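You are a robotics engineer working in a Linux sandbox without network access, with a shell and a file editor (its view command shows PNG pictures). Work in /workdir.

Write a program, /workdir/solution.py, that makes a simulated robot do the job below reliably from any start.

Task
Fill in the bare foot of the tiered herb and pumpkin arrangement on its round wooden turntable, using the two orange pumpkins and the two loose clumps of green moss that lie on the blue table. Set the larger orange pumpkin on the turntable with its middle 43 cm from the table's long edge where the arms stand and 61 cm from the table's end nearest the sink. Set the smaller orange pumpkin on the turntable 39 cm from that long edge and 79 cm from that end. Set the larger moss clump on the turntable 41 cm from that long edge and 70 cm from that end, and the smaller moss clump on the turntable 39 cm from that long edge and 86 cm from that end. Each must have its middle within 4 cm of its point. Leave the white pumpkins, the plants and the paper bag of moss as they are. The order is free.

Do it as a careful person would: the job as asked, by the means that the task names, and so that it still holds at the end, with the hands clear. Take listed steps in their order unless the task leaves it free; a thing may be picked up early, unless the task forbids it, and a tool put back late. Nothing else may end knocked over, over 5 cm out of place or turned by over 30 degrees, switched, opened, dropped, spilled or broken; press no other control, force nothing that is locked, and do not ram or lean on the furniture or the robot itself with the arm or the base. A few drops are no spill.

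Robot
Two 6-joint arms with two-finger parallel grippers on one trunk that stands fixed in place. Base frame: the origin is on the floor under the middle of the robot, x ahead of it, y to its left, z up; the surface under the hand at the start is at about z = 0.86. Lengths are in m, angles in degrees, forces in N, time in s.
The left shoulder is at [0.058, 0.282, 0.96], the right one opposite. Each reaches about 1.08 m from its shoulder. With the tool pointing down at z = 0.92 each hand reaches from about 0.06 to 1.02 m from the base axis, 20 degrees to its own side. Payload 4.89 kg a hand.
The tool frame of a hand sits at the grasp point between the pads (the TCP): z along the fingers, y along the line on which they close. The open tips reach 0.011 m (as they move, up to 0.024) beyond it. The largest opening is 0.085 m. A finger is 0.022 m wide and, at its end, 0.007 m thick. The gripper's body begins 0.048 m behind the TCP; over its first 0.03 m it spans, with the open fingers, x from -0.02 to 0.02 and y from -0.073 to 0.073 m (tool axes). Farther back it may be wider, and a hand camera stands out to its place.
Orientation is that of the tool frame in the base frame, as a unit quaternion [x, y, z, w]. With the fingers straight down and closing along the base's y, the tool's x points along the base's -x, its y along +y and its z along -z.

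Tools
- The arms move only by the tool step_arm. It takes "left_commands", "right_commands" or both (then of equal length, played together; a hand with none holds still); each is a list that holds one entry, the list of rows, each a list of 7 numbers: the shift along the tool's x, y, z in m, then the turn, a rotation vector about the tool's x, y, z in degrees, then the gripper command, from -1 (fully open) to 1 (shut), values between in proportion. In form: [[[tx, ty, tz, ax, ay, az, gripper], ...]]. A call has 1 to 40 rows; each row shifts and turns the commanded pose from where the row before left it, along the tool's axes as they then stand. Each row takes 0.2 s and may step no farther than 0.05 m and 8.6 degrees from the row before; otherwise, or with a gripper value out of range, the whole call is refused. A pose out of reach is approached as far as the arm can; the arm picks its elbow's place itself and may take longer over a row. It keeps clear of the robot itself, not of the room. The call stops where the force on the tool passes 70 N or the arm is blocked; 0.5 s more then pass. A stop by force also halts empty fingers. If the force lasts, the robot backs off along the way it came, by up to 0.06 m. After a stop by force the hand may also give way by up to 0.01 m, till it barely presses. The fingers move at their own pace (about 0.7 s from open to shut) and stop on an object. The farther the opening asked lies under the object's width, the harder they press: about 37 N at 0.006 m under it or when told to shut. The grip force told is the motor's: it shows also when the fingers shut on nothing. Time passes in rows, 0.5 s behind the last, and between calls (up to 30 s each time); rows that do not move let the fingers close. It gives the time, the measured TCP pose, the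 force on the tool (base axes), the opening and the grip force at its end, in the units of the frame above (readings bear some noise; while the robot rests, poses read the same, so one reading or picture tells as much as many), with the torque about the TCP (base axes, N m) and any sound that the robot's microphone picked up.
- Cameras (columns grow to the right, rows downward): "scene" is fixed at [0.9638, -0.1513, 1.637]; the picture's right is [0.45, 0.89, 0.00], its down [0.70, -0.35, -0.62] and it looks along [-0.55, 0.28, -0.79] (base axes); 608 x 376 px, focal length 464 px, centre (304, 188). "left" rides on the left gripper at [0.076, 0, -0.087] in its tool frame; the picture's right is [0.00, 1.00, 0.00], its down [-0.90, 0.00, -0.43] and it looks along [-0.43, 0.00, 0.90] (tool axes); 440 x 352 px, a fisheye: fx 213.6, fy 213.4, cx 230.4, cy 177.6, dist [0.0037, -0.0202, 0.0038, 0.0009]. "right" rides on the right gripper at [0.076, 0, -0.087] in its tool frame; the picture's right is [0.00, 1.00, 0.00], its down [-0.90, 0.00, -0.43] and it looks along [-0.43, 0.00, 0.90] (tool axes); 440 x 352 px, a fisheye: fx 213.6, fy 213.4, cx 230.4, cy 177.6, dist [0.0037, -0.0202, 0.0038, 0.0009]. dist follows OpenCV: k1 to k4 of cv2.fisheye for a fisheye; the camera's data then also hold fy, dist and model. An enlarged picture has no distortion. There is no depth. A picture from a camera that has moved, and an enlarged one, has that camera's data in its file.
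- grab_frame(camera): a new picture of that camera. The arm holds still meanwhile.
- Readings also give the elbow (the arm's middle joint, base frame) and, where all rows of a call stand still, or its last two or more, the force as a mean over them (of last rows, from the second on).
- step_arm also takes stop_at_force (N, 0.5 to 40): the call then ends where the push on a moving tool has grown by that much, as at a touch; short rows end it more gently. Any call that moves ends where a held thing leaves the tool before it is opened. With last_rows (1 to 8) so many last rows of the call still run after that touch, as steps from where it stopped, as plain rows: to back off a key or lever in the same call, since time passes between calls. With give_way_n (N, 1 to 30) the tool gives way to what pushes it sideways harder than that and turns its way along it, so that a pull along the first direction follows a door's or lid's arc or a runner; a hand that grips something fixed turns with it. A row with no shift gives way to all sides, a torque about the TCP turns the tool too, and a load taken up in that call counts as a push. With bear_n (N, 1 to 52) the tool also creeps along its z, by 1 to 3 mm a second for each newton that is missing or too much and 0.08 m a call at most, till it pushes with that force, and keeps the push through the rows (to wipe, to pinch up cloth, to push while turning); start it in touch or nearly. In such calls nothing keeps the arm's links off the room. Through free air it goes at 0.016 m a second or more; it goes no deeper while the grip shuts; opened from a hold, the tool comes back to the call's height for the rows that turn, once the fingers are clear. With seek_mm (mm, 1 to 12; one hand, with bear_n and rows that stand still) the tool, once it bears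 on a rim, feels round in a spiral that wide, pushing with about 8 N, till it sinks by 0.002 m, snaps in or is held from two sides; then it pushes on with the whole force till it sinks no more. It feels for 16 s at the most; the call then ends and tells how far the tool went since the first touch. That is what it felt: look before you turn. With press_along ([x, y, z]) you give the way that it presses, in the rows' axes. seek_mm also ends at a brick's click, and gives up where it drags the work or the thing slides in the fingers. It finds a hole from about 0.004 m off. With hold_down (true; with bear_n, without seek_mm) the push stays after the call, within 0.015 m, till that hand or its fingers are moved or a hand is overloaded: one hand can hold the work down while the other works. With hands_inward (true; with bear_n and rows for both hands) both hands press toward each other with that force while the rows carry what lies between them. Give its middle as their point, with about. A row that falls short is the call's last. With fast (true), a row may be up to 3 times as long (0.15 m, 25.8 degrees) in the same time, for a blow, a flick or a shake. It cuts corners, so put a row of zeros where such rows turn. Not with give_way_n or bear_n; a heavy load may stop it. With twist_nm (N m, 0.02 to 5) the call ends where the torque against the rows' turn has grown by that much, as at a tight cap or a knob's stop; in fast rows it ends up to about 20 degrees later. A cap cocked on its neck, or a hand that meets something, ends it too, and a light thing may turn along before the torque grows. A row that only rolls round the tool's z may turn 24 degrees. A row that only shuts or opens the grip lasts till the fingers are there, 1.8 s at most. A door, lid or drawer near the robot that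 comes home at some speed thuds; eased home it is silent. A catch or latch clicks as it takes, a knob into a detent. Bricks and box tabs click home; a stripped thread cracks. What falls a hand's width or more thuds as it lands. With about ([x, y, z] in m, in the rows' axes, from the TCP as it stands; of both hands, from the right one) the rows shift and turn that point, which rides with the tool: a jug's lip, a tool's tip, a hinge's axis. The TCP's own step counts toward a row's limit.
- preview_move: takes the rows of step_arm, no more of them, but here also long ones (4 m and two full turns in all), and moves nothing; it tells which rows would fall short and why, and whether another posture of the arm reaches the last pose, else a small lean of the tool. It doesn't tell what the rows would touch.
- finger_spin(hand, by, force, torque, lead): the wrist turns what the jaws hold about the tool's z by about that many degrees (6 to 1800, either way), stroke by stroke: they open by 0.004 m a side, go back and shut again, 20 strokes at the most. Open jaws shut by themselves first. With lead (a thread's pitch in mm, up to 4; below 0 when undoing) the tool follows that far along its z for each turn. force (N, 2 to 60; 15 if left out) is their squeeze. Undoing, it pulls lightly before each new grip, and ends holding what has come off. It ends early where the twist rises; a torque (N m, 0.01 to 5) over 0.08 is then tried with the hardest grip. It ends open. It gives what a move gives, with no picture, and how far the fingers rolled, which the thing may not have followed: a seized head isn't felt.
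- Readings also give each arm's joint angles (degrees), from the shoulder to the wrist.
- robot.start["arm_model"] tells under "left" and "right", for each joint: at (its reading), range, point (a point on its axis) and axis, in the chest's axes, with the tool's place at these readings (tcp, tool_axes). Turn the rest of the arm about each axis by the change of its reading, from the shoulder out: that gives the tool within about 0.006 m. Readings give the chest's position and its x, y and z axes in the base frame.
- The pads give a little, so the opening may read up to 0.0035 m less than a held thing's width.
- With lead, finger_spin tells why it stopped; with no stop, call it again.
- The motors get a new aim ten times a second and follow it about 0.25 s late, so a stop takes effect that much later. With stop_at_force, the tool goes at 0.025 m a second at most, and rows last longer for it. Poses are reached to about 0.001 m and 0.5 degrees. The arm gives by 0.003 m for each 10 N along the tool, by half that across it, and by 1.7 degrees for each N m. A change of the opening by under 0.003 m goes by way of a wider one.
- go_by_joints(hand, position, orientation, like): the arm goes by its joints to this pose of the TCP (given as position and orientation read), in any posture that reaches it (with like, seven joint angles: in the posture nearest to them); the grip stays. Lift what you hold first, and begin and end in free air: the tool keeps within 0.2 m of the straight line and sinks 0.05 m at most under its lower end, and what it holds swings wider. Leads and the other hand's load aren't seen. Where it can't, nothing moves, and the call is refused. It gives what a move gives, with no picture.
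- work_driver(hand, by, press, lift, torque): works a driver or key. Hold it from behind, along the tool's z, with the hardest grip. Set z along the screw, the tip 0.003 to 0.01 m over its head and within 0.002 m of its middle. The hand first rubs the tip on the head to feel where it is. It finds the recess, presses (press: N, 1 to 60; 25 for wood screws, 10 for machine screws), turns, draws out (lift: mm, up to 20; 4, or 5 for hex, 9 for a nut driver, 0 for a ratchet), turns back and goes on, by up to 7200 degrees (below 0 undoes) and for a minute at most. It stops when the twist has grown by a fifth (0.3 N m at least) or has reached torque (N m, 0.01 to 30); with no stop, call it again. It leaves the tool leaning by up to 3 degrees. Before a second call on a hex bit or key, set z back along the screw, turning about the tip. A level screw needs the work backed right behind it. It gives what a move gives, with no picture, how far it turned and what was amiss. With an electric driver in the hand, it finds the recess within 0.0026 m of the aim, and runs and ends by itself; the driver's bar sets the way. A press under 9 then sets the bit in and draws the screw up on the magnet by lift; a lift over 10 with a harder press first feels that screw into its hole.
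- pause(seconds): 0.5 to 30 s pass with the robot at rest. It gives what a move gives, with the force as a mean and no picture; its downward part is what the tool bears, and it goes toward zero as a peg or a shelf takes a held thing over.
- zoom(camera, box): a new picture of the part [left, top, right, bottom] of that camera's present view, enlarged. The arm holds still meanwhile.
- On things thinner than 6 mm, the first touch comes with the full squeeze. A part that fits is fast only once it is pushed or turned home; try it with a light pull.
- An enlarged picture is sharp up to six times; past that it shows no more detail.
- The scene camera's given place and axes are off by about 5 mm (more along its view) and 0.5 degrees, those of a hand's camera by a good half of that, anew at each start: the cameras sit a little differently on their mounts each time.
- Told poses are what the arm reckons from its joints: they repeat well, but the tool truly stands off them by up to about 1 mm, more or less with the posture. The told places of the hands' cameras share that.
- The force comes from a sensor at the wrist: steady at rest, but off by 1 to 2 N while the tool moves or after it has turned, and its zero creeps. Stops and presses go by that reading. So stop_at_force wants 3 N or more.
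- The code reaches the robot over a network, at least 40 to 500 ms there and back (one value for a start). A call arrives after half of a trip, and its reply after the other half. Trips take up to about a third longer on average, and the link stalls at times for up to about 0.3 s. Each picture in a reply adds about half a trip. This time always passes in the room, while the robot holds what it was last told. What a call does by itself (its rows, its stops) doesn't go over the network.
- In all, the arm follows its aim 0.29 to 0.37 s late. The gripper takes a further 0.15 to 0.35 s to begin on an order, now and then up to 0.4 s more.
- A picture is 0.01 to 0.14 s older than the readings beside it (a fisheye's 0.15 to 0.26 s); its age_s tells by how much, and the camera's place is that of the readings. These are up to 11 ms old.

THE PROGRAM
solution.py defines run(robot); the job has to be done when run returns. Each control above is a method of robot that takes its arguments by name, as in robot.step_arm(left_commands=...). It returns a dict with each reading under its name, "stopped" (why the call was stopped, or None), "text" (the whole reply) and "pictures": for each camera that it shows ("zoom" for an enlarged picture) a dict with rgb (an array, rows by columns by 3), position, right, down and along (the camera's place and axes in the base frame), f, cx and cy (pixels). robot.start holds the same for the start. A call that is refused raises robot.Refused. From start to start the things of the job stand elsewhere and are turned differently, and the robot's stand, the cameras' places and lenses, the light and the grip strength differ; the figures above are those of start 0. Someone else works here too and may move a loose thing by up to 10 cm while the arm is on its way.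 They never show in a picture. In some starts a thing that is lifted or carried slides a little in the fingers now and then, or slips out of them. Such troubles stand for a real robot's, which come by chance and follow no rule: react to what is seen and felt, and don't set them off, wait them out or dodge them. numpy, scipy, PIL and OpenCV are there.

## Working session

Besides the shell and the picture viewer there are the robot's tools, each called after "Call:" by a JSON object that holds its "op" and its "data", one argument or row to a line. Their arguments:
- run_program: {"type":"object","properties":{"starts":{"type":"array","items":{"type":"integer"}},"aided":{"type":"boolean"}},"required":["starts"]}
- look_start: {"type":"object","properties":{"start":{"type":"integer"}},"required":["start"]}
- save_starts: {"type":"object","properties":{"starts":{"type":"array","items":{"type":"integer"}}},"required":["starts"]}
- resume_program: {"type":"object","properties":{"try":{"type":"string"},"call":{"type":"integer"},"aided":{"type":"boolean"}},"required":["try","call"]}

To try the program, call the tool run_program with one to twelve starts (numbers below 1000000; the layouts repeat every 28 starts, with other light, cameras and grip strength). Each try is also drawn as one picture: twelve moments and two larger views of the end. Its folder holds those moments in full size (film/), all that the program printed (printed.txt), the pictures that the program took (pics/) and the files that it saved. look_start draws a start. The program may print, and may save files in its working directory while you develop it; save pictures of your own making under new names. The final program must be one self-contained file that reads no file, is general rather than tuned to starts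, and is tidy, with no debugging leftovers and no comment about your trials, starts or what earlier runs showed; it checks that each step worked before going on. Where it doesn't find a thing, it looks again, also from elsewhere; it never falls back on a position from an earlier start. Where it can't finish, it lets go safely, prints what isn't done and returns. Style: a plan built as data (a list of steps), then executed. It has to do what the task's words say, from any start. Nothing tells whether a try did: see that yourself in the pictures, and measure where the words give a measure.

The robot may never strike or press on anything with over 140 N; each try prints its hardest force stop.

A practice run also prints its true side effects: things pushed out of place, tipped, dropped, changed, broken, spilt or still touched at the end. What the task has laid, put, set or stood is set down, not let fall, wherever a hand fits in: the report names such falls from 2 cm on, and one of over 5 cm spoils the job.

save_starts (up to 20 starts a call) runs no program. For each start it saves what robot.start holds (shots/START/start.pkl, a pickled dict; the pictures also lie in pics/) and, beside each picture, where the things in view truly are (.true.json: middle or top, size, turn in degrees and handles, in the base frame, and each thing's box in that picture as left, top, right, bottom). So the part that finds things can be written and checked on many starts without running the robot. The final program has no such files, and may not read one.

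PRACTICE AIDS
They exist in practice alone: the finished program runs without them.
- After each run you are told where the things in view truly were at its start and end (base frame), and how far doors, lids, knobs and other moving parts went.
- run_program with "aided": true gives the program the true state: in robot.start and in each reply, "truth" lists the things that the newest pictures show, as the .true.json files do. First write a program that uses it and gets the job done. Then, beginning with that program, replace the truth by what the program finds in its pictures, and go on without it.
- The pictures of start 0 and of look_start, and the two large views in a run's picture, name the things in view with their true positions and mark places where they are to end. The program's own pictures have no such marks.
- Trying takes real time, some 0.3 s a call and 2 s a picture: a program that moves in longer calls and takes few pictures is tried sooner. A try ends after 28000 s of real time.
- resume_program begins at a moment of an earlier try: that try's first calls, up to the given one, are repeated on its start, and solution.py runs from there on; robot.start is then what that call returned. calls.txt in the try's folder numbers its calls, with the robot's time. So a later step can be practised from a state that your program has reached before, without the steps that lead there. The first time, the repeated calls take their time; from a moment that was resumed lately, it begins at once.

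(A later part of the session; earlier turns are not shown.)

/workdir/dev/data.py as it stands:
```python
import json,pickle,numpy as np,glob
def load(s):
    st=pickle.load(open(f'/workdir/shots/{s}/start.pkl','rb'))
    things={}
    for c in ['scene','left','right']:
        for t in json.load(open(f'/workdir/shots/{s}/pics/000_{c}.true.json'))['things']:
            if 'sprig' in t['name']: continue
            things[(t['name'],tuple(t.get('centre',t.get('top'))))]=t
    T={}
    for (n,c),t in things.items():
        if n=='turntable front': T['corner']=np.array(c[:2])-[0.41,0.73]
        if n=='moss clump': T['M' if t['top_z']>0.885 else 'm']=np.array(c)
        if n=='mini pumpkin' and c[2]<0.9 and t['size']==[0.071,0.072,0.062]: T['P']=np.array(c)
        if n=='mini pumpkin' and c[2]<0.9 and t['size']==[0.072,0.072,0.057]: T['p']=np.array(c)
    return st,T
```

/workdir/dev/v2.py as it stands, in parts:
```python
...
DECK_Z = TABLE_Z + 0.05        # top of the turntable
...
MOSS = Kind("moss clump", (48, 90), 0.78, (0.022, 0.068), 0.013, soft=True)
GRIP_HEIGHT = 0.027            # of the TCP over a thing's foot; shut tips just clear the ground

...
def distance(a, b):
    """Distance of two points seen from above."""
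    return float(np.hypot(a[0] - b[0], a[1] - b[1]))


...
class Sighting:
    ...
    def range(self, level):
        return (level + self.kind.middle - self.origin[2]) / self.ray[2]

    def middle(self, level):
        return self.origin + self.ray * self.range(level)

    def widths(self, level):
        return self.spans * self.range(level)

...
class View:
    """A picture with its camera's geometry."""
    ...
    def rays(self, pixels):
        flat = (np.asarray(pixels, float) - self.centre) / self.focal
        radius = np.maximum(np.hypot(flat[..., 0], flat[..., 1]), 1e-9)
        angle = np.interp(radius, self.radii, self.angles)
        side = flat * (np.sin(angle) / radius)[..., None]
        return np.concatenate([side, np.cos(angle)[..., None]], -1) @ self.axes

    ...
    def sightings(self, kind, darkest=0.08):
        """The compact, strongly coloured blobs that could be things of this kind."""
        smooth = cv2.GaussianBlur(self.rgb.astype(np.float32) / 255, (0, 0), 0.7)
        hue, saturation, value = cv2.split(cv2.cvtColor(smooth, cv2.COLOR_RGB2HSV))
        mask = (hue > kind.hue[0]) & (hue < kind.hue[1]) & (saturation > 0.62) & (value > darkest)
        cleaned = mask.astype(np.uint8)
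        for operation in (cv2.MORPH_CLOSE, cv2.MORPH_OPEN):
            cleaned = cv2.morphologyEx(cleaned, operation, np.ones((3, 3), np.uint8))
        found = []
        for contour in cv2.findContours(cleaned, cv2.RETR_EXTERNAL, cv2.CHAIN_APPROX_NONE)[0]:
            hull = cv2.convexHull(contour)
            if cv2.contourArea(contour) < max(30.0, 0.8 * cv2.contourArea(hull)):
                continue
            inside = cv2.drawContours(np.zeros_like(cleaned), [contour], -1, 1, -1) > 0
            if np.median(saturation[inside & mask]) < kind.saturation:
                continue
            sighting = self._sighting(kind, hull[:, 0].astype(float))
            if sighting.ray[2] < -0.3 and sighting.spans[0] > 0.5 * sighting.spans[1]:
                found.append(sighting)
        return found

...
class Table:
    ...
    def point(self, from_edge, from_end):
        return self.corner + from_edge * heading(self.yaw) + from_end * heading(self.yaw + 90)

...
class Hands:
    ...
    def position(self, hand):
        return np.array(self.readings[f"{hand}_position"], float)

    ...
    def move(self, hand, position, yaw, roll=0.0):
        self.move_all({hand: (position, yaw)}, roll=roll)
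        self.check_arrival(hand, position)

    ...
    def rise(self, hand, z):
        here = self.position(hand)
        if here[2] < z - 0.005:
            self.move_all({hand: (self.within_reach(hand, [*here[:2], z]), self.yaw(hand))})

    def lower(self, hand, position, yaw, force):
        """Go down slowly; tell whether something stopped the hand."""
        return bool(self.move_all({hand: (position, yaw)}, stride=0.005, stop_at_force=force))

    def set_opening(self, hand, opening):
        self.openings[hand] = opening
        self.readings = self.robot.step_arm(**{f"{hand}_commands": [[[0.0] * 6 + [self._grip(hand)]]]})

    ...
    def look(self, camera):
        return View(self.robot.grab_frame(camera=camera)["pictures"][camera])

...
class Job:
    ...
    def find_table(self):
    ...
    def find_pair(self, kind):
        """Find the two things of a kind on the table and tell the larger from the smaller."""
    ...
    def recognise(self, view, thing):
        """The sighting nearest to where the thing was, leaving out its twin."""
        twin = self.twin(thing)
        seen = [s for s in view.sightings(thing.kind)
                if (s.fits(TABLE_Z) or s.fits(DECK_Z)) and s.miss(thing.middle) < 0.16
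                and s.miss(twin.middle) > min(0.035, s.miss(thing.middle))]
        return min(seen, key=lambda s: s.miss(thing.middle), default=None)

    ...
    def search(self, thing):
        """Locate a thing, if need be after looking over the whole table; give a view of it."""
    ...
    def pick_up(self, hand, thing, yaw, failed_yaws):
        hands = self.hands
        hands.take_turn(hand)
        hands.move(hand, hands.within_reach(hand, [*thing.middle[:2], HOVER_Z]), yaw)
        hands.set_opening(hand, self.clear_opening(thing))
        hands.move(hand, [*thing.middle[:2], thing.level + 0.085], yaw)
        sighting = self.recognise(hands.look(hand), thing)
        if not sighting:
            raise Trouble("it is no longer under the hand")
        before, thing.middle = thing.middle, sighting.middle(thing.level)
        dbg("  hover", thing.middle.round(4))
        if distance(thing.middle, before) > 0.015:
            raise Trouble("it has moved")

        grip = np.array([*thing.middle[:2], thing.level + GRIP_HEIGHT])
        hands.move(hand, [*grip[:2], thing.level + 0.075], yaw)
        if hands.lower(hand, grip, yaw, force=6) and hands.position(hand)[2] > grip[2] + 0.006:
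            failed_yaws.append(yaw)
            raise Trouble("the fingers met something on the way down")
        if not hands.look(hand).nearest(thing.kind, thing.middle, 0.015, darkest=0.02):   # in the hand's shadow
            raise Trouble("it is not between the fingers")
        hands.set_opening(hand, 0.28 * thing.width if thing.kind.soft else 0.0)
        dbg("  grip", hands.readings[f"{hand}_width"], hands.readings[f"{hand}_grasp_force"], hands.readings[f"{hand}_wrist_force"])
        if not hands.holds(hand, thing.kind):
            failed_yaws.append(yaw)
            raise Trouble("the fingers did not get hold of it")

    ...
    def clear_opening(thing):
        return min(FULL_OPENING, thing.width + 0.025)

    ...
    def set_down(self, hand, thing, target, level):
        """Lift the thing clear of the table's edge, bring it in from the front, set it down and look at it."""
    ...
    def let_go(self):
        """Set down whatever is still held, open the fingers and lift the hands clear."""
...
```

View /workdir/runs/013_start130/film.png

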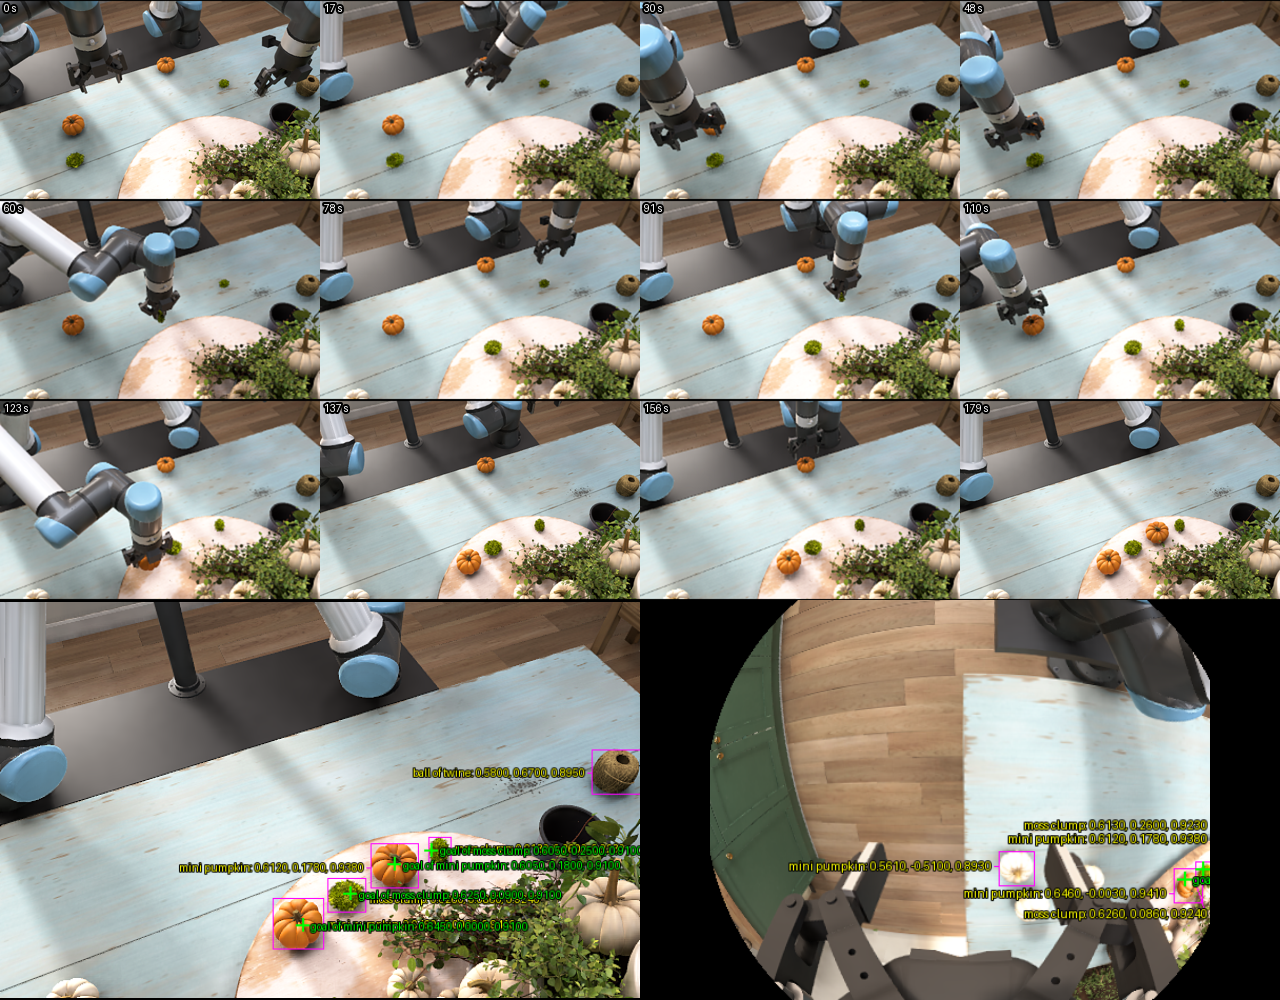

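```bash
cd /workdir; cat > dev/pics.py <<'E'
import sys,json,glob,os; sys.path.insert(0,'/workdir')
import numpy as np, cv2
from PIL import Image
def raw(p):
    d=json.load(open(p[:-4]+'.json')); d['rgb']=np.array(Image.open(p).convert('RGB')); return d
def listing(run):
    return [(p,raw(p)) for p in sorted(glob.glob(f'/workdir/runs/{run}/pics/*.png')) if not os.path.basename(p).startswith('000')]
def sheet(ims,cols=3,out='/workdir/v.png'):
    ims=[cv2.resize(i,(440,352)) if i.shape[:2]!=(352,440) else i for i in ims]
    while len(ims)%cols: ims.append(np.zeros_like(ims[0]))
    Image.fromarray(np.vstack([np.hstack(ims[i:i+cols]) for i in range(0,len(ims),cols)])).save(out)
E
python3 - <<'E'
import sys; sys.path.insert(0,'/workdir/dev')
from pics import *
ims=[]
for run in ('013_start130','013_start117'):
    for p,d in listing(run):
        o=np.array(d['position'])
        if 'zoom' not in p and abs(o[2]-1.117)<0.004 and o[0]>0.5:
            print(p[-30:],o.round(3)); ims.append(d['rgb'])
sheet(ims[:6])
E
```

```text
13_start130/pics/060_right.png [0.55  0.086 1.118]
013_start130/pics/085_left.png [0.529 0.248 1.117]
13_start130/pics/109_right.png [ 0.57  -0.003  1.117]
013_start130/pics/148_left.png [0.529 0.178 1.117]
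13_start117/pics/054_right.png [0.6   0.138 1.117]
013_start117/pics/079_left.png [0.579 0.297 1.117]
013_start117/pics/101_left.png [0.58  0.297 1.117]
013_start117/pics/124_left.png [0.62  0.048 1.117]
013_start117/pics/146_left.png [0.581 0.227 1.117]
```

View /workdir/v.png

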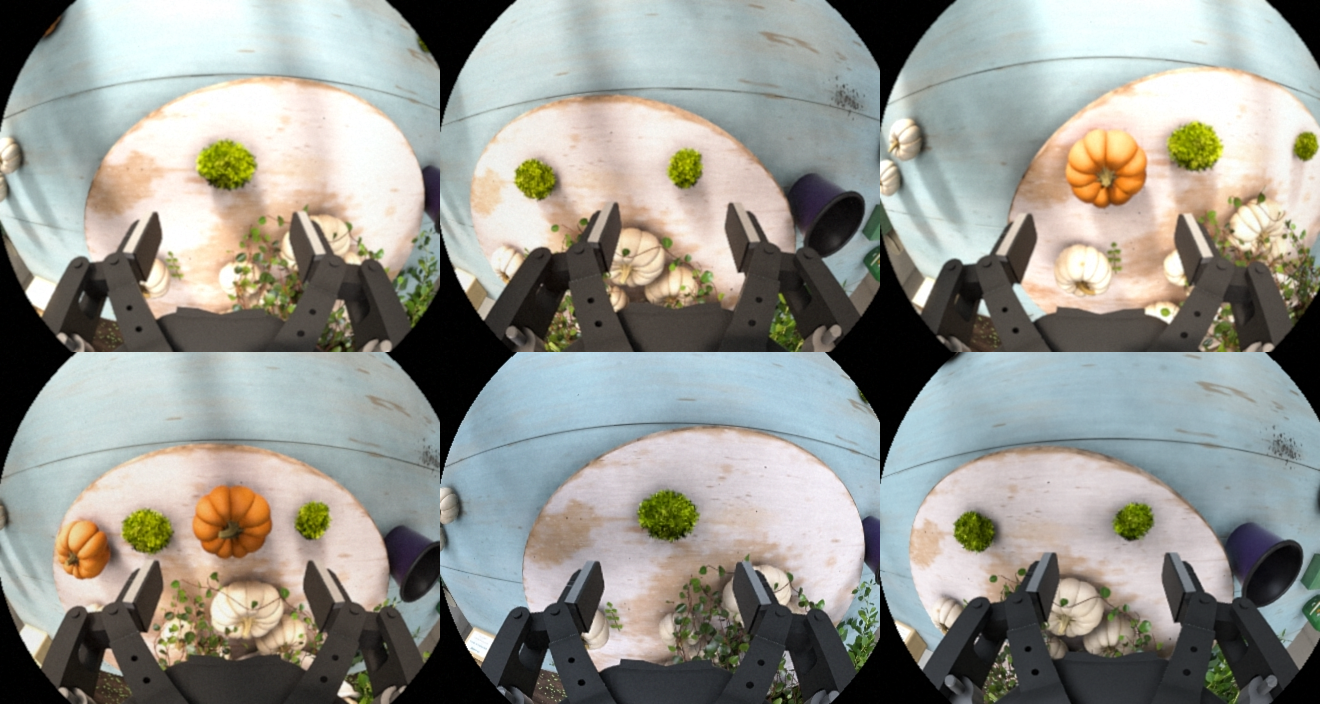

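```bash
cd /workdir; python3 - <<'E'
import sys; sys.path.insert(0,'/workdir/dev')
from pics import *
d=raw('runs/013_start130/pics/109_right.png'); rgb=d['rgb']
h,s,v=cv2.split(cv2.cvtColor(cv2.GaussianBlur(rgb.astype(np.float32)/255,(0,0),0.7),cv2.COLOR_RGB2HSV))
yy,xx=np.mgrid[:352,:440]
P=np.hypot(xx-226,yy-167)<35
print('pumpkin sat',np.percentile(s[P],[2,10,25,50,75]).round(2),'hue',np.percentile(h[P],[2,10,50,90,98]).round(0),'v',np.percentile(v[P],[10,50,90]).round(2))
W=(np.hypot(xx-226,yy-167)>44)&(np.hypot(xx-226,yy-167)<110)&(h>8)&(h<45)
for lo,hi in ((0.1,.4),(.4,.6),(.6,.8),(.8,.9),(.9,1.01)):
    m=W&(v>lo)&(v<=hi); k=P&(v>lo)&(v<=hi)
    print(lo,hi,'wood',m.sum(),np.percentile(s[m],[50,90,99,99.9]).round(2) if m.any() else None,'pump',k.sum(),np.percentile(s[k],[2,10,50]).round(2) if k.any() else None)
M=np.hypot(xx-315,yy-146)<20
print('moss sat',np.percentile(s[M],[2,10,25,50,75]).round(2),'hue',np.percentile(h[M],[2,10,50,90,98]).round(0),'v',np.percentile(v[M],[10,50,90]).round(2))
ims=[]
for th in (0.62,0.55,0.48,0.42,0.36,0.3):
    m=((h>8)&(h<45)&(s>th)&(v>.08)); im=rgb.copy(); im[m]=[255,0,255]; ims.append(im)
sheet(ims)
E
```

```text
pumpkin sat [0.33 0.4  0.55 0.74 0.84] hue [26. 27. 30. 44. 49.] v [0.6  0.97 1.  ]
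0.1 0.4 wood 683 [0.25 0.29 0.32 0.36] pump 1 [0.76 0.76 0.76]
0.4 0.6 wood 463 [0.24 0.4  0.49 0.51] pump 374 [0.55 0.57 0.77]
0.6 0.8 wood 3906 [0.32 0.39 0.43 0.47] pump 700 [0.52 0.57 0.86]
0.8 0.9 wood 5785 [0.22 0.34 0.39 0.42] pump 434 [0.51 0.8  0.84]
0.9 1.01 wood 7848 [0.14 0.29 0.36 0.39] pump 2332 [0.32 0.36 0.62]
moss sat [0.82 0.87 0.92 0.96 0.98] hue [60. 61. 64. 66. 66.] v [0.47 0.57 0.71]
```

View /workdir/v.png

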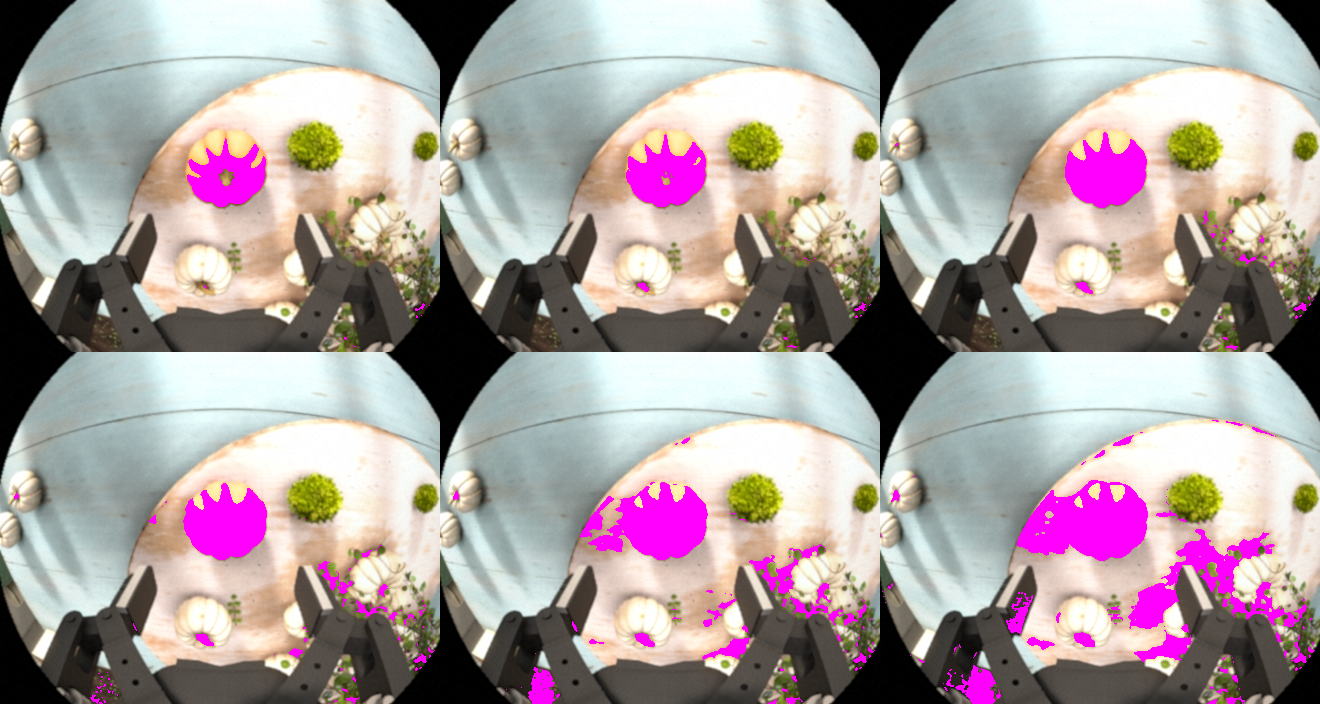

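```bash
cd /workdir; cat > /tmp/g.py <<'E'
import sys; sys.path.insert(0,'/workdir/dev')
from pics import *
import v2 as S, re
from data import load
import matplotlib; matplotlib.use('Agg'); import matplotlib.pyplot as plt
HP=np.zeros((40,50)); HO=np.zeros((40,50)); worst=[]
def add(v,pumps,name,others=()):
    global HP,HO
    h,s,val=cv2.split(cv2.cvtColor(cv2.GaussianBlur(v.rgb.astype(np.float32)/255,(0,0),0.7),cv2.COLOR_RGB2HSV))
    px=np.stack(np.meshgrid(np.arange(h.shape[1]),np.arange(h.shape[0])),-1); r=v.rays(px)
    near=np.zeros(h.shape,bool); inn=near.copy()
    for p in pumps:
        m=np.linalg.norm(np.cross(p-v.origin,r),axis=-1); fw=(r@(p-v.origin))>0
        near|=(m<0.05)&fw; k=(m<0.026)&fw; inn|=k
        if k.sum()>100:
            f=((val>.9)&k&((s<.62)|(h>40))).sum()/k.sum(); worst.append((round(f,2),name))
    b=val>0.9
    HP+=np.histogram2d(h[inn&b],s[inn&b],[40,50],[[0,80],[0,1]])[0]
    HO+=np.histogram2d(h[~near&b],s[~near&b],[40,50],[[0,80],[0,1]])[0]
for s in range(100):
    st,T=load(s)
    for c,pic in st['pictures'].items(): add(S.View(pic),[T[k] for k in 'Pp' if k in T],f'{s}{c}')
for run in sorted(glob.glob('/workdir/runs/01[23]_*')):
    n=int(run.split('start')[1]); st,T=load(n%28); c=T['corner']
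    pumps=[T['P'],T['p'],np.array([c[0]+.43,c[1]+.61,.94]),np.array([c[0]+.39,c[1]+.79,.94])]
    L=listing(os.path.basename(run))
    for p,d in L[-1:]+L[:3]: add(S.View(d),pumps[2:] if p==L[-1][0] else pumps[:2],p[-30:])
print(sorted(worst)[::-1][:15])
f,a=plt.subplots(1,2,figsize=(12,5))
a[0].imshow(np.log1p(HP),extent=[0,1,80,0],aspect='auto');a[1].imshow(np.log1p(HO),extent=[0,1,80,0],aspect='auto');plt.savefig('/workdir/v.png',dpi=80)
E
python3 /tmp/g.py
```

```text
Traceback (most recent call last):
  File "/tmp/g.py", line 5, in <module>
    import matplotlib; matplotlib.use('Agg'); import matplotlib.pyplot as plt
    ^^^^^^^^^^^^^^^^^
ModuleNotFoundError: No module named 'matplotlib'
```

```bash
cd /workdir; sed -i '/^import matplotlib/d; /^f,a=plt/d; /^a\[0\]/d' /tmp/g.py; cat >> /tmp/g.py <<'E'
def im(H):
    a=cv2.applyColorMap((255*np.log1p(H)/np.log1p(H).max()).astype(np.uint8),cv2.COLORMAP_VIRIDIS)[...,::-1]
    a=np.ascontiguousarray(cv2.resize(a,(500,400),interpolation=cv2.INTER_NEAREST))
    for i in range(1,10): cv2.line(a,(50*i,0),(50*i,400),(255,255,255),1); cv2.putText(a,f'.{i}',(50*i+2,395),0,.4,(255,255,255))
    for i in range(1,8): cv2.line(a,(0,50*i),(500,50*i),(255,255,255),1); cv2.putText(a,f'{10*i}',(2,50*i-2),0,.4,(255,255,255))
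    return a
Image.fromarray(np.hstack([im(HP),im(HO)])).save('/workdir/v.png')
E
python3 /tmp/g.py
```

```text
[(np.float64(0.12), '13_start116/pics/003_right.png'), (np.float64(0.12), '13_start116/pics/003_right.png'), (np.float64(0.11), '013_start130/pics/150_left.png'), (np.float64(0.09), '34left'), (np.float64(0.06), '75scene'), (np.float64(0.06), '14left'), (np.float64(0.05), '75scene'), (np.float64(0.05), '14scene'), (np.float64(0.05), '12_start103/pics/004_scene.png'), (np.float64(0.04), '12_start103/pics/004_scene.png'), (np.float64(0.04), '013_start116/pics/002_left.png'), (np.float64(0.03), '72right'), (np.float64(0.03), '44scene'), (np.float64(0.02), '99left'), (np.float64(0.02), '94scene')]
```

View /workdir/v.png

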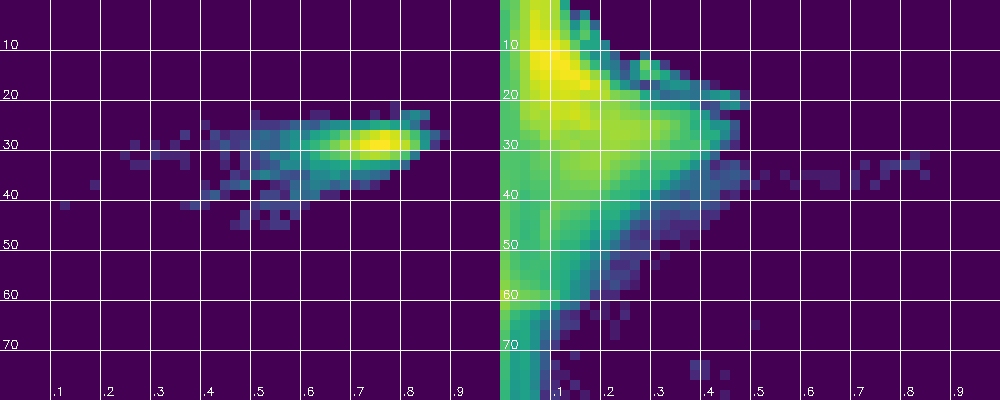

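```bash
cd /workdir; python3 - <<'E'
import re
p='dev/v2.py'; s=open(p).read()
def rep(a,b,n=1):
    global s
    assert s.count(a)==n,(a,s.count(a))
    s=s.replace(a,b)
rep('''        cleaned = mask.astype(np.uint8)
''','''        # Sunlight bleaches a smooth orange skin toward pale yellow.
        glare = (value > 0.9) & (hue > 20) & (hue < 58) & (saturation > np.interp(hue, (30, 45), (0.5, 0.3)))
        cleaned = (mask if kind.soft else mask | glare).astype(np.uint8)
''')
rep('''            if np.median(saturation[inside & mask]) < kind.saturation:
''','''            if mask[inside].mean() < 0.25 or np.median(saturation[inside & mask]) < kind.saturation:
''')
rep('''hands.set_opening(hand, 0.28 * thing.width if thing.kind.soft else 0.0)''','''hands.set_opening(hand, SQUEEZE * thing.width if thing.kind.soft else 0.0)''')
rep('''GRIP_HEIGHT = 0.027 ''','''SQUEEZE = 0.28                 # share of its width that a soft thing is pressed to
GRIP_HEIGHT = 0.027 ''')
open(p,'w').write(s)
E
python3 - <<'E'
import sys; sys.path.insert(0,'/workdir/dev')
from pics import *
import v2 as S
v=S.View(raw('/workdir/runs/013_start130/pics/109_right.png'))
for s in v.sightings(S.PUMPKIN): print(s.middle(S.DECK_Z).round(4),s.widths(S.DECK_Z).round(4))
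E
cp dev/v2.py solution.py; cat >> solution.py <<'E'

def run(robot):
    global SQUEEZE
    job=Job(robot); H=job.hands
    job.find_table(); job.find_pair(MOSS)
    name="smaller moss clump"; t=job.things[name]; t.goal=job.table.point(0.39,0.86)
    job.search(t)
    for sq in (0.28,0.45,0.6):
        SQUEEZE=sq; out=f'{sq}:'
        for i in range(5):
            try:
                job.pick_up("left",t,0.0,[])
                w,f=H.readings['left_width'],H.readings['left_grasp_force']
                job.set_down("left",t,t.goal,DECK_Z)
                tr=[x for x in robot.grab_frame(camera="left")['truth'] if x['name']=='moss clump']
                tr=min(tr,key=lambda x:distance(x['centre'],t.goal))['centre']
                out+=f' [{w*1e3:.0f}mm {f}N d{(tr[0]-t.goal[0])*1e3:.0f},{(tr[1]-t.goal[1])*1e3:.0f} z{tr[2]}]'
            except Trouble as e:
                out+=f' [{e} {H.readings["left_width"]} {H.readings["left_grasp_force"]}]'; job.let_go(); job.search(t)
        print(out)
E
```

```text
[ 0.6466 -0.0064  0.936 ] [0.071  0.0758]
```

Call:
{"op": "run_program", "data": {
  "starts": [117,130],
  "aided": true
}}

```text
start 117: the program ran to its end; ended at 304 s after 259 calls; force stops 0; side effects: none; picture: runs/014_start117/film.png
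truly, at the start (base frame, m): mini pumpkin middle [0.403, 0.07, 0.891], turned -95.0 degrees; turntable front top [0.675, 0.17, 0.91], turned -90.0 degrees; mini pumpkin middle [0.307, 0.281, 0.888], turned -11.0 degrees; moss clump middle [0.569, -0.16, 0.874]; moss clump middle [0.479, 0.45, 0.87]; sage sprig middle [0.836, 0.364, 1.16], turned to -0.1 degrees (shut 0.0, open 80.0); sage sprig middle [0.85, 0.351, 1.212], turned to -0.1 degrees (shut 0.0, open 80.0); nursery pot middle [0.733, 0.517, 0.906], turned -178.0 degrees; wire vine sprig middle [0.813, 0.311, 1.029], turned to 0.0 degrees (shut 0.0, open 80.0); wire vine sprig middle [0.776, 0.297, 0.962], turned to 0.0 degrees (shut 0.0, open 80.0); marjoram sprig middle [0.859, 0.34, 1.174], turned to -0.0 degrees (shut 0.0, open 80.0); wire vine sprig middle [0.822, 0.314, 1.032], turned to 0.0 degrees (shut 0.0, open 80.0); wire vine sprig middle [0.85, 0.337, 1.086], turned to 0.0 degrees (shut 0.0, open 80.0); wire vine sprig middle [0.849, 0.296, 1.124], turned to 0.0 degrees (shut 0.0, open 80.0); wire vine sprig middle [0.827, 0.309, 1.028], turned to -0.0 degrees (shut 0.0, open 80.0)
truly, at the end (base frame, m): mini pumpkin middle [0.403, 0.07, 0.891], turned -95.0 degrees; turntable front top [0.675, 0.17, 0.91], turned -90.0 degrees; mini pumpkin middle [0.307, 0.281, 0.888], turned -11.0 degrees; moss clump middle [0.569, -0.16, 0.874]; moss clump middle [0.702, 0.363, 0.921]; wire vine sprig middle [0.813, 0.311, 1.029], turned to 0.0 degrees (shut 0.0, open 80.0); wire vine sprig middle [0.776, 0.297, 0.961], turned to 0.0 degrees (shut 0.0, open 80.0); wire vine sprig middle [0.822, 0.314, 1.032], turned to 0.0 degrees (shut 0.0, open 80.0); wire vine sprig middle [0.824, 0.322,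 1.01], turned to 0.0 degrees (shut 0.0, open 80.0); wire vine sprig middle [0.827, 0.309, 1.028], turned to 0.0 degrees (shut 0.0, open 80.0); wire vine sprig middle [0.825, 0.341, 0.995], turned to 0.0 degrees (shut 0.0, open 80.0); wire vine sprig middle [0.823, 0.3, 0.998], turned to -0.0 degrees (shut 0.0, open 80.0); wire vine sprig middle [0.838, 0.285, 1.048], turned to 0.0 degrees (shut 0.0, open 80.0); wire vine sprig middle [0.85, 0.337, 1.086], turned to 0.0 degrees (shut 0.0, open 80.0); wire vine sprig middle [0.833, 0.275, 1.016], turned to 0.0 degrees (shut 0.0, open 80.0); wire vine sprig middle [0.791, 0.213, 1.017], turned to 0.0 degrees (shut 0.0, open 80.0)
truly, parts that move: sage sprig turns from 0 (shut) to 80 (open) degrees: -0.1 at the start, -0.1 to -0.1 on the way, -0.1 at the end; sage sprig turns from 0 (shut) to 80 (open) degrees: -0.1 at the start, -0.1 to -0.1 on the way, -0.1 at the end; wire vine sprig turns from 0 (shut) to 80 (open) degrees: 0 at the start, 0 to 0 on the way, 0 at the end; wire vine sprig turns from 0 (shut) to 80 (open) degrees: 0 at the start, 0 to 0 on the way, 0 at the end; marjoram sprig turns from 0 (shut) to 80 (open) degrees: -0 at the start, -0 to -0 on the way, 0 at the end; wire vine sprig turns from 0 (shut) to 80 (open) degrees: 0 at the start, 0 to 0 on the way, 0 at the end; wire vine sprig turns from 0 (shut) to 80 (open) degrees: 0 at the start, 0 to 0 on the way, 0 at the end; wire vine sprig turns from 0 (shut) to 80 (open) degrees: 0 at the start, 0 to 0 on the way, -0 at the end
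0.28: [12mm 3.9N d11,25 z0.92] [12mm 2.9N d21,-3 z0.921] [12mm 3.2N d4,1 z0.921] [12mm 2.3N d6,1 z0.921] [12mm 2.3N d5,2 z0.921]
0.45: [it slipped out of the fingers 0.0184 1.1] [it slipped out of the fingers 0.018 0.8] [the fingers did not get hold of it 0.018 0.7] [the fingers did not get hold of it 0.0164 1.2] [18mm 1.6N d5,-1 z0.922]
0.6: [the fingers did not get hold of it 0.024 0.6] [the fingers did not get hold of it 0.0224 0.7] [the fingers did not get hold of it 0.0236 0.1] [it slipped out of the fingers 0.0236 1.1] [the fingers did not get hold of it 0.0224 0.9]

start 130: the program ran to its end; ended at 304 s after 250 calls; force stops 0; side effects: none; picture: runs/014_start130/film.png
truly, at the start (base frame, m): mini pumpkin middle [0.397, -0.185, 0.891], turned 176.0 degrees; turntable front top [0.625, 0.12, 0.91], turned -90.0 degrees; mini pumpkin middle [0.26, 0.226, 0.888], turned -107.0 degrees; moss clump middle [0.519, -0.21, 0.874]; moss clump middle [0.429, 0.4, 0.87]; sage sprig middle [0.786, 0.314, 1.16], turned to -0.1 degrees (shut 0.0, open 80.0); oregano sprig middle [0.81, 0.358, 1.052], turned to 0.0 degrees (shut 0.0, open 80.0); wire vine sprig middle [0.8, 0.287, 1.086], turned to 0.0 degrees (shut 0.0, open 80.0); oregano sprig middle [0.808, 0.372, 1.036], turned to 0.0 degrees (shut 0.0, open 80.0); oregano sprig middle [0.829, 0.376, 1.093], turned to -0.1 degrees (shut 0.0, open 80.0); oregano sprig middle [0.805, 0.386, 1.022], turned to -0.0 degrees (shut 0.0, open 80.0); wire vine sprig middle [0.763, 0.261, 1.029], turned to 0.0 degrees (shut 0.0, open 80.0); wire vine sprig middle [0.772, 0.264, 1.032], turned to 0.0 degrees (shut 0.0, open 80.0); oregano sprig middle [0.82, 0.378, 1.04], turned to 0.0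 degrees (shut 0.0, open 80.0); oregano sprig middle [0.831, 0.393, 1.058], turned to -0.0 degrees (shut 0.0, open 80.0); marjoram sprig middle [0.809, 0.29, 1.174], turned to -0.0 degrees (shut 0.0, open 80.0)
truly, at the end (base frame, m): mini pumpkin middle [0.397, -0.185, 0.891], turned 176.0 degrees; turntable front top [0.625, 0.12, 0.91], turned -90.0 degrees; mini pumpkin middle [0.26, 0.226, 0.888], turned -107.0 degrees; moss clump middle [0.519, -0.21, 0.874]; moss clump middle [0.53, 0.287, 0.87]; wire vine sprig middle [0.726, 0.247, 0.961], turned to 0.0 degrees (shut 0.0, open 80.0); wire vine sprig middle [0.763, 0.261, 1.029], turned to 0.0 degrees (shut 0.0, open 80.0); wire vine sprig middle [0.772, 0.264, 1.032], turned to 0.0 degrees (shut 0.0, open 80.0); wire vine sprig middle [0.777, 0.259, 1.028], turned to 0.0 degrees (shut 0.0, open 80.0); wire vine sprig middle [0.774, 0.272, 1.01], turned to 0.0 degrees (shut 0.0, open 80.0); wire vine sprig middle [0.775, 0.291, 0.995], turned to 0.0 degrees (shut 0.0, open 80.0); wire vine sprig middle [0.772, 0.25, 0.998], turned to -0.0 degrees (shut 0.0, open 80.0); wire vine sprig middle [0.741, 0.163, 1.017], turned to 0.0 degrees (shut 0.0, open 80.0); wire vine sprig middle [0.788, 0.235, 1.048], turned to 0.0 degrees (shut 0.0, open 80.0); wire vine sprig middle [0.8, 0.287, 1.086], turned to 0.0 degrees (shut 0.0, open 80.0); wire vine sprig middle [0.783, 0.225, 1.016], turned to 0.0 degrees (shut 0.0, open 80.0)
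truly, parts that move: sage sprig turns from 0 (shut) to 80 (open) degrees: -0.1 at the start, -0.1 to 0 on the way, -0 at the end; oregano sprig turns from 0 (shut) to 80 (open) degrees: 0 at the start, -0.1 to 0 on the way, 0 at the end; wire vine sprig turns from 0 (shut) to 80 (open) degrees: 0 at the start, 0 to 0 on the way, 0 at the end; oregano sprig turns from 0 (shut) to 80 (open) degrees: 0 at the start, 0 to 0.1 on the way, 0.1 at the end; oregano sprig turns from 0 (shut) to 80 (open) degrees: -0 at the start, -0 to -0 on the way, -0 at the end; wire vine sprig turns from 0 (shut) to 80 (open) degrees: 0 at the start, 0 to 0 on the way, 0 at the end; wire vine sprig turns from 0 (shut) to 80 (open) degrees: 0 at the start, 0 to 0 on the way, 0 at the end; oregano sprig turns from 0 (shut) to 80 (open) degrees: 0 at the start, 0 to 0 on the way, 0 at the end
0.28: [10mm 5.4N d16,16 z0.92] [12mm 3.8N d4,-1 z0.92] [12mm 2.7N d3,-1 z0.92] [12mm 2.5N d10,-26 z0.92] [10mm 5.1N d5,-1 z0.92]
0.45: [the fingers did not get hold of it 0.0152 1.1] [it slipped out of the fingers 0.0159 1.1] [the fingers did not get hold of it 0.018 1.1] [16mm 1.8N d2,-4 z0.921] [it slipped out of the fingers 0.0176 1.2]
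0.6: [the fingers did not get hold of it 0.024 0.4] [the fingers did not get hold of it 0.0236 1.0] [the fingers did not get hold of it 0.0216 0.3] [the fingers did not get hold of it 0.024 0.9] [the fingers did not get hold of it 0.0236 0.1]
```

```bash
cd /workdir; cp dev/v2.py solution.py; cat >> solution.py <<'E'

def run(robot):
    global SQUEEZE
    from PIL import Image
    job=Job(robot); H=job.hands
    H.holds=lambda hand,kind: True
    job.find_table(); job.find_pair(MOSS)
    name="smaller moss clump"; t=job.things[name]; t.goal=job.table.point(0.39,0.86)
    job.search(t)
    def truth(tag):
        r=robot.grab_frame(camera="left")
        Image.fromarray(r['pictures']['left']['rgb']).save(f'x_{tag}.png')
        tr=[x for x in r['truth'] if x['name']=='moss clump']
        tr=min(tr,key=lambda x:distance(x['centre'],t.goal))['centre'] if tr else [0,0,0]
        return f'{(tr[0]-t.goal[0])*1e3:.0f},{(tr[1]-t.goal[1])*1e3:.0f},{(tr[2]-DECK_Z)*1e3:.0f}'
    for sq in (0.28,0.42,0.55):
        SQUEEZE=sq; out=f'{sq}:'
        for i in range(6):
            try:
                job.pick_up("left",t,(0.0,20.0,-20.0)[i%3] if i else 0.0,[])
                w,f=H.readings['left_width'],H.readings['left_grasp_force']
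                H.move("left",[*H.position("left")[:2],0.967],0.0)
                H.move("left",[*t.goal,0.967],0.0)
                a=truth(f'{sq}_{i}_a')
                H.lower("left",[*t.goal,0.917],0.0,4)
                H.set_opening("left",job.clear_opening(t))
                b=truth(f'{sq}_{i}_b')
                H.rise("left",1.03)
                c=truth(f'{sq}_{i}_c')
                t.middle=np.array([*t.goal,DECK_Z+0.013]); t.middle=job.recognise(H.look("left"),t).middle(DECK_Z)
                out+=f' [{w*1e3:.0f}mm {f}N {a} {b} {c}]'
            except Trouble as e:
                out+=f' [{e}]'; H.rise("left",1.03); job.search(t)
        print(out)
E
```

```text
(no output)
```

Call:
{"op": "run_program", "data": {
  "starts": [117,130],
  "aided": true
}}

```text
start 117: the program ran to its end; ended at 348 s after 322 calls; force stops 0; side effects: none; picture: runs/015_start117/film.png
truly, at the start (base frame, m): mini pumpkin middle [0.403, 0.07, 0.891], turned -95.0 degrees; turntable front top [0.675, 0.17, 0.91], turned -90.0 degrees; mini pumpkin middle [0.307, 0.281, 0.888], turned -11.0 degrees; moss clump middle [0.569, -0.16, 0.874]; moss clump middle [0.479, 0.45, 0.87]; sage sprig middle [0.836, 0.364, 1.16], turned to -0.1 degrees (shut 0.0, open 80.0); sage sprig middle [0.85, 0.351, 1.212], turned to -0.1 degrees (shut 0.0, open 80.0); nursery pot middle [0.733, 0.517, 0.906], turned -178.0 degrees; wire vine sprig middle [0.813, 0.311, 1.029], turned to 0.0 degrees (shut 0.0, open 80.0); wire vine sprig middle [0.776, 0.297, 0.962], turned to 0.0 degrees (shut 0.0, open 80.0); marjoram sprig middle [0.859, 0.34, 1.174], turned to -0.0 degrees (shut 0.0, open 80.0); wire vine sprig middle [0.822, 0.314, 1.032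], turned to 0.0 degrees (shut 0.0, open 80.0); wire vine sprig middle [0.85, 0.337, 1.086], turned to 0.0 degrees (shut 0.0, open 80.0); wire vine sprig middle [0.849, 0.296, 1.124], turned to 0.0 degrees (shut 0.0, open 80.0); wire vine sprig middle [0.827, 0.309, 1.028], turned to -0.0 degrees (shut 0.0, open 80.0)
truly, at the end (base frame, m): mini pumpkin middle [0.403, 0.07, 0.891], turned -95.0 degrees; turntable front top [0.675, 0.171, 0.91], turned -90.0 degrees; moss clump middle [0.569, -0.16, 0.874]; moss clump middle [0.662, 0.298, 0.92]; wire vine sprig middle [0.777, 0.298, 0.961], turned to 0.0 degrees (shut 0.0, open 80.0); wire vine sprig middle [0.814, 0.311, 1.029], turned to 0.0 degrees (shut 0.0, open 80.0); wire vine sprig middle [0.791, 0.214, 1.017], turned to 0.0 degrees (shut 0.0, open 80.0); mini pumpkin middle [0.78, 0.247, 0.942], turned -82.0 degrees; wire vine sprig middle [0.823, 0.314, 1.032], turned to 0.0 degrees (shut 0.0, open 80.0); wire vine sprig middle [0.823, 0.3, 0.998], turned to -0.0 degrees (shut 0.0, open 80.0); wire vine sprig middle [0.824, 0.323, 1.01], turned to 0.0 degrees (shut 0.0, open 80.0); wire vine sprig middle [0.828, 0.31, 1.028], turned to 0.0 degrees (shut 0.0, open 80.0); wire vine sprig middle [0.826, 0.341, 0.995], turned to 0.1 degrees (shut 0.0, open 80.0); wire vine sprig middle [0.829, 0.256, 1.017], turned to 0.0 degrees (shut 0.0, open 80.0); wire vine sprig middle [0.807, 0.206, 0.992], turned to 0.0 degrees (shut 0.0, open 80.0); wire vine sprig middle [0.822, 0.226, 1.01], turned to 0.0 degrees (shut 0.0, open 80.0)
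truly, parts that move: sage sprig turns from 0 (shut) to 80 (open) degrees: -0.1 at the start, -0.1 to -0.1 on the way, -0.1 at the end; sage sprig turns from 0 (shut) to 80 (open) degrees: -0.1 at the start, -0.1 to -0.1 on the way, -0.1 at the end; wire vine sprig turns from 0 (shut) to 80 (open) degrees: 0 at the start, 0 to 0 on the way, 0 at the end; wire vine sprig turns from 0 (shut) to 80 (open) degrees: 0 at the start, 0 to 0 on the way, 0 at the end; marjoram sprig turns from 0 (shut) to 80 (open) degrees: -0 at the start, -0 to -0 on the way, 0 at the end; wire vine sprig turns from 0 (shut) to 80 (open) degrees: 0 at the start, 0 to 0 on the way, 0 at the end; wire vine sprig turns from 0 (shut) to 80 (open) degrees: 0 at the start, 0 to 0 on the way, 0 at the end; wire vine sprig turns from 0 (shut) to 80 (open) degrees: 0 at the start, 0 to 0 on the way, -0 at the end
0.28: [12mm 3.8N 5,1,40 14,18,12 13,24,10] [12mm 3.3N 6,1,40 7,-0,10 7,-0,10] [12mm 3.4N 5,-0,40 6,1,10 6,1,10] [12mm 2.5N 8,1,40 8,-0,10 8,-0,10] [12mm 2.8N 7,-0,39 7,-0,10 7,-0,10] [12mm 2.7N 5,1,40 5,1,10 5,1,10]
0.42: [17mm 1.4N 7,-0,41 6,-0,10 6,-0,10] [17mm 1.6N 5,-0,40 5,-1,10 5,-1,10] [17mm 1.1N 5,1,41 5,-0,10 5,-0,10] [17mm 1.2N 7,1,41 5,-0,10 5,-0,10] [16mm 1.8N 6,-0,40 6,-0,10 6,-0,10] [17mm 1.7N 5,-0,40 5,1,10 5,1,10]
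0.55: [22mm 0.7N 6,1,40 6,-0,10 6,-0,10] [22mm 0.7N 6,1,40 6,-0,10 6,-0,10] [22mm 0.6N 7,-0,41 7,-0,10 7,-0,10] [20mm 0.6N 6,-0,42 6,1,10 6,1,10] [22mm 0.9N 7,-0,40 7,-0,10 7,-0,10] [22mm 0.6N 6,1,40 6,-0,10 6,-0,10]

start 130: the program ran to its end; ended at 365 s after 322 calls; force stops 0; side effects: none; picture: runs/015_start130/film.png
truly, at the start (base frame, m): mini pumpkin middle [0.397, -0.185, 0.891], turned 176.0 degrees; turntable front top [0.625, 0.12, 0.91], turned -90.0 degrees; mini pumpkin middle [0.26, 0.226, 0.888], turned -107.0 degrees; moss clump middle [0.519, -0.21, 0.874]; moss clump middle [0.429, 0.4, 0.87]; sage sprig middle [0.786, 0.314, 1.16], turned to -0.1 degrees (shut 0.0, open 80.0); oregano sprig middle [0.81, 0.358, 1.052], turned to 0.0 degrees (shut 0.0, open 80.0); wire vine sprig middle [0.8, 0.287, 1.086], turned to 0.0 degrees (shut 0.0, open 80.0); oregano sprig middle [0.808, 0.372, 1.036], turned to 0.0 degrees (shut 0.0, open 80.0); oregano sprig middle [0.829, 0.376, 1.093], turned to -0.1 degrees (shut 0.0, open 80.0); oregano sprig middle [0.805, 0.386, 1.022], turned to -0.0 degrees (shut 0.0, open 80.0); wire vine sprig middle [0.763, 0.261, 1.029], turned to 0.0 degrees (shut 0.0, open 80.0); wire vine sprig middle [0.772, 0.264, 1.032], turned to 0.0 degrees (shut 0.0, open 80.0); oregano sprig middle [0.82, 0.378, 1.04], turned to 0.0 degrees (shut 0.0, open 80.0); oregano sprig middle [0.831, 0.393, 1.058], turned to -0.0 degrees (shut 0.0, open 80.0); marjoram sprig middle [0.809, 0.29, 1.174], turned to -0.0 degrees (shut 0.0, open 80.0)
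truly, at the end (base frame, m): mini pumpkin middle [0.397, -0.185, 0.891], turned 176.0 degrees; turntable front top [0.625, 0.12, 0.91], turned -90.0 degrees; mini pumpkin middle [0.26, 0.226, 0.888], turned -107.0 degrees; moss clump middle [0.519, -0.21, 0.874]; moss clump middle [0.609, 0.247, 0.92]; wire vine sprig middle [0.726, 0.247, 0.961], turned to 0.0 degrees (shut 0.0, open 80.0); wire vine sprig middle [0.763, 0.261, 1.029], turned to 0.0 degrees (shut 0.0, open 80.0); wire vine sprig middle [0.74, 0.163, 1.017], turned to 0.0 degrees (shut 0.0, open 80.0); mini pumpkin middle [0.729, 0.196, 0.942], turned -82.0 degrees; wire vine sprig middle [0.772, 0.264, 1.032], turned to 0.0 degrees (shut 0.0, open 80.0); wire vine sprig middle [0.772, 0.25, 0.998], turned to -0.0 degrees (shut 0.0, open 80.0); wire vine sprig middle [0.774, 0.272, 1.01], turned to 0.0 degrees (shut 0.0, open 80.0); wire vine sprig middle [0.777, 0.259, 1.028], turned to 0.0 degrees (shut 0.0, open 80.0); wire vine sprig middle [0.775, 0.291, 0.995], turned to 0.1 degrees (shut 0.0, open 80.0); wire vine sprig middle [0.779, 0.206, 1.017], turned to 0.0 degrees (shut 0.0, open 80.0); wire vine sprig middle [0.757, 0.155, 0.992], turned to 0.0 degrees (shut 0.0, open 80.0)
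truly, parts that move: sage sprig turns from 0 (shut) to 80 (open) degrees: -0.1 at the start, -0.1 to 0 on the way, -0.1 at the end; oregano sprig turns from 0 (shut) to 80 (open) degrees: 0 at the start, -0.1 to 0 on the way, 0 at the end; wire vine sprig turns from 0 (shut) to 80 (open) degrees: 0 at the start, 0 to 0 on the way, 0 at the end; oregano sprig turns from 0 (shut) to 80 (open) degrees: 0 at the start, 0 to 0 on the way, 0 at the end; oregano sprig turns from 0 (shut) to 80 (open) degrees: -0 at the start, -0 to -0 on the way, -0 at the end; wire vine sprig turns from 0 (shut) to 80 (open) degrees: 0 at the start, 0 to 0 on the way, 0 at the end; wire vine sprig turns from 0 (shut) to 80 (open) degrees: 0 at the start, 0 to 0 on the way, 0 at the end; oregano sprig turns from 0 (shut) to 80 (open) degrees: 0 at the start, 0 to 0 on the way, 0 at the end
0.28: [11mm 4.7N 2,-1,41 3,-1,10 3,-1,10] [11mm 5.0N 3,0,39 4,-2,10 4,-2,10] [10mm 5.5N 3,0,40 13,17,12 11,24,10] [12mm 3.6N 4,-1,40 4,-1,10 4,-1,10] [12mm 3.4N 5,-2,40 5,0,10 5,0,10] [12mm 2.6N 3,-2,40 3,-1,10 3,-1,10]
0.42: [17mm 1.2N 4,0,41 4,-2,10 4,-2,10] [16mm 1.3N 2,-1,40 3,-1,10 3,-1,10] [17mm 1.9N 4,-1,39 4,-1,10 4,-1,10] [15mm 1.6N 4,-1,40 4,-1,10 4,-1,10] [17mm 1.3N 4,-1,40 4,-2,10 4,-2,10] [17mm 1.4N 4,-1,40 4,-1,10 4,-1,10]
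0.55: [22mm 1.1N 4,-1,40 4,-1,10 4,-1,10] [22mm 0.9N 4,-1,40 4,-1,10 4,-1,10] [22mm 0.7N 5,0,40 3,-1,10 3,-1,10] [22mm 0.3N 4,0,41 4,-1,10 4,-1,10] [20mm 1.1N 5,0,41 4,-1,10 4,-1,10] [22mm 0.6N 4,0,39 3,-1,10 3,-1,10]
```

```bash
cd /workdir; python3 - <<'E'
import sys; sys.path.insert(0,'/workdir/dev')
from pics import *
ims=[np.array(Image.open(f'runs/015_start117/x_{n}.png').convert('RGB'))[140:316,120:340] for n in ['0.28_0_a','0.28_0_b','0.28_1_b','0.42_0_a','0.42_0_b','0.55_0_a']]
sheet(ims)
E
```

```text
(no output)
```

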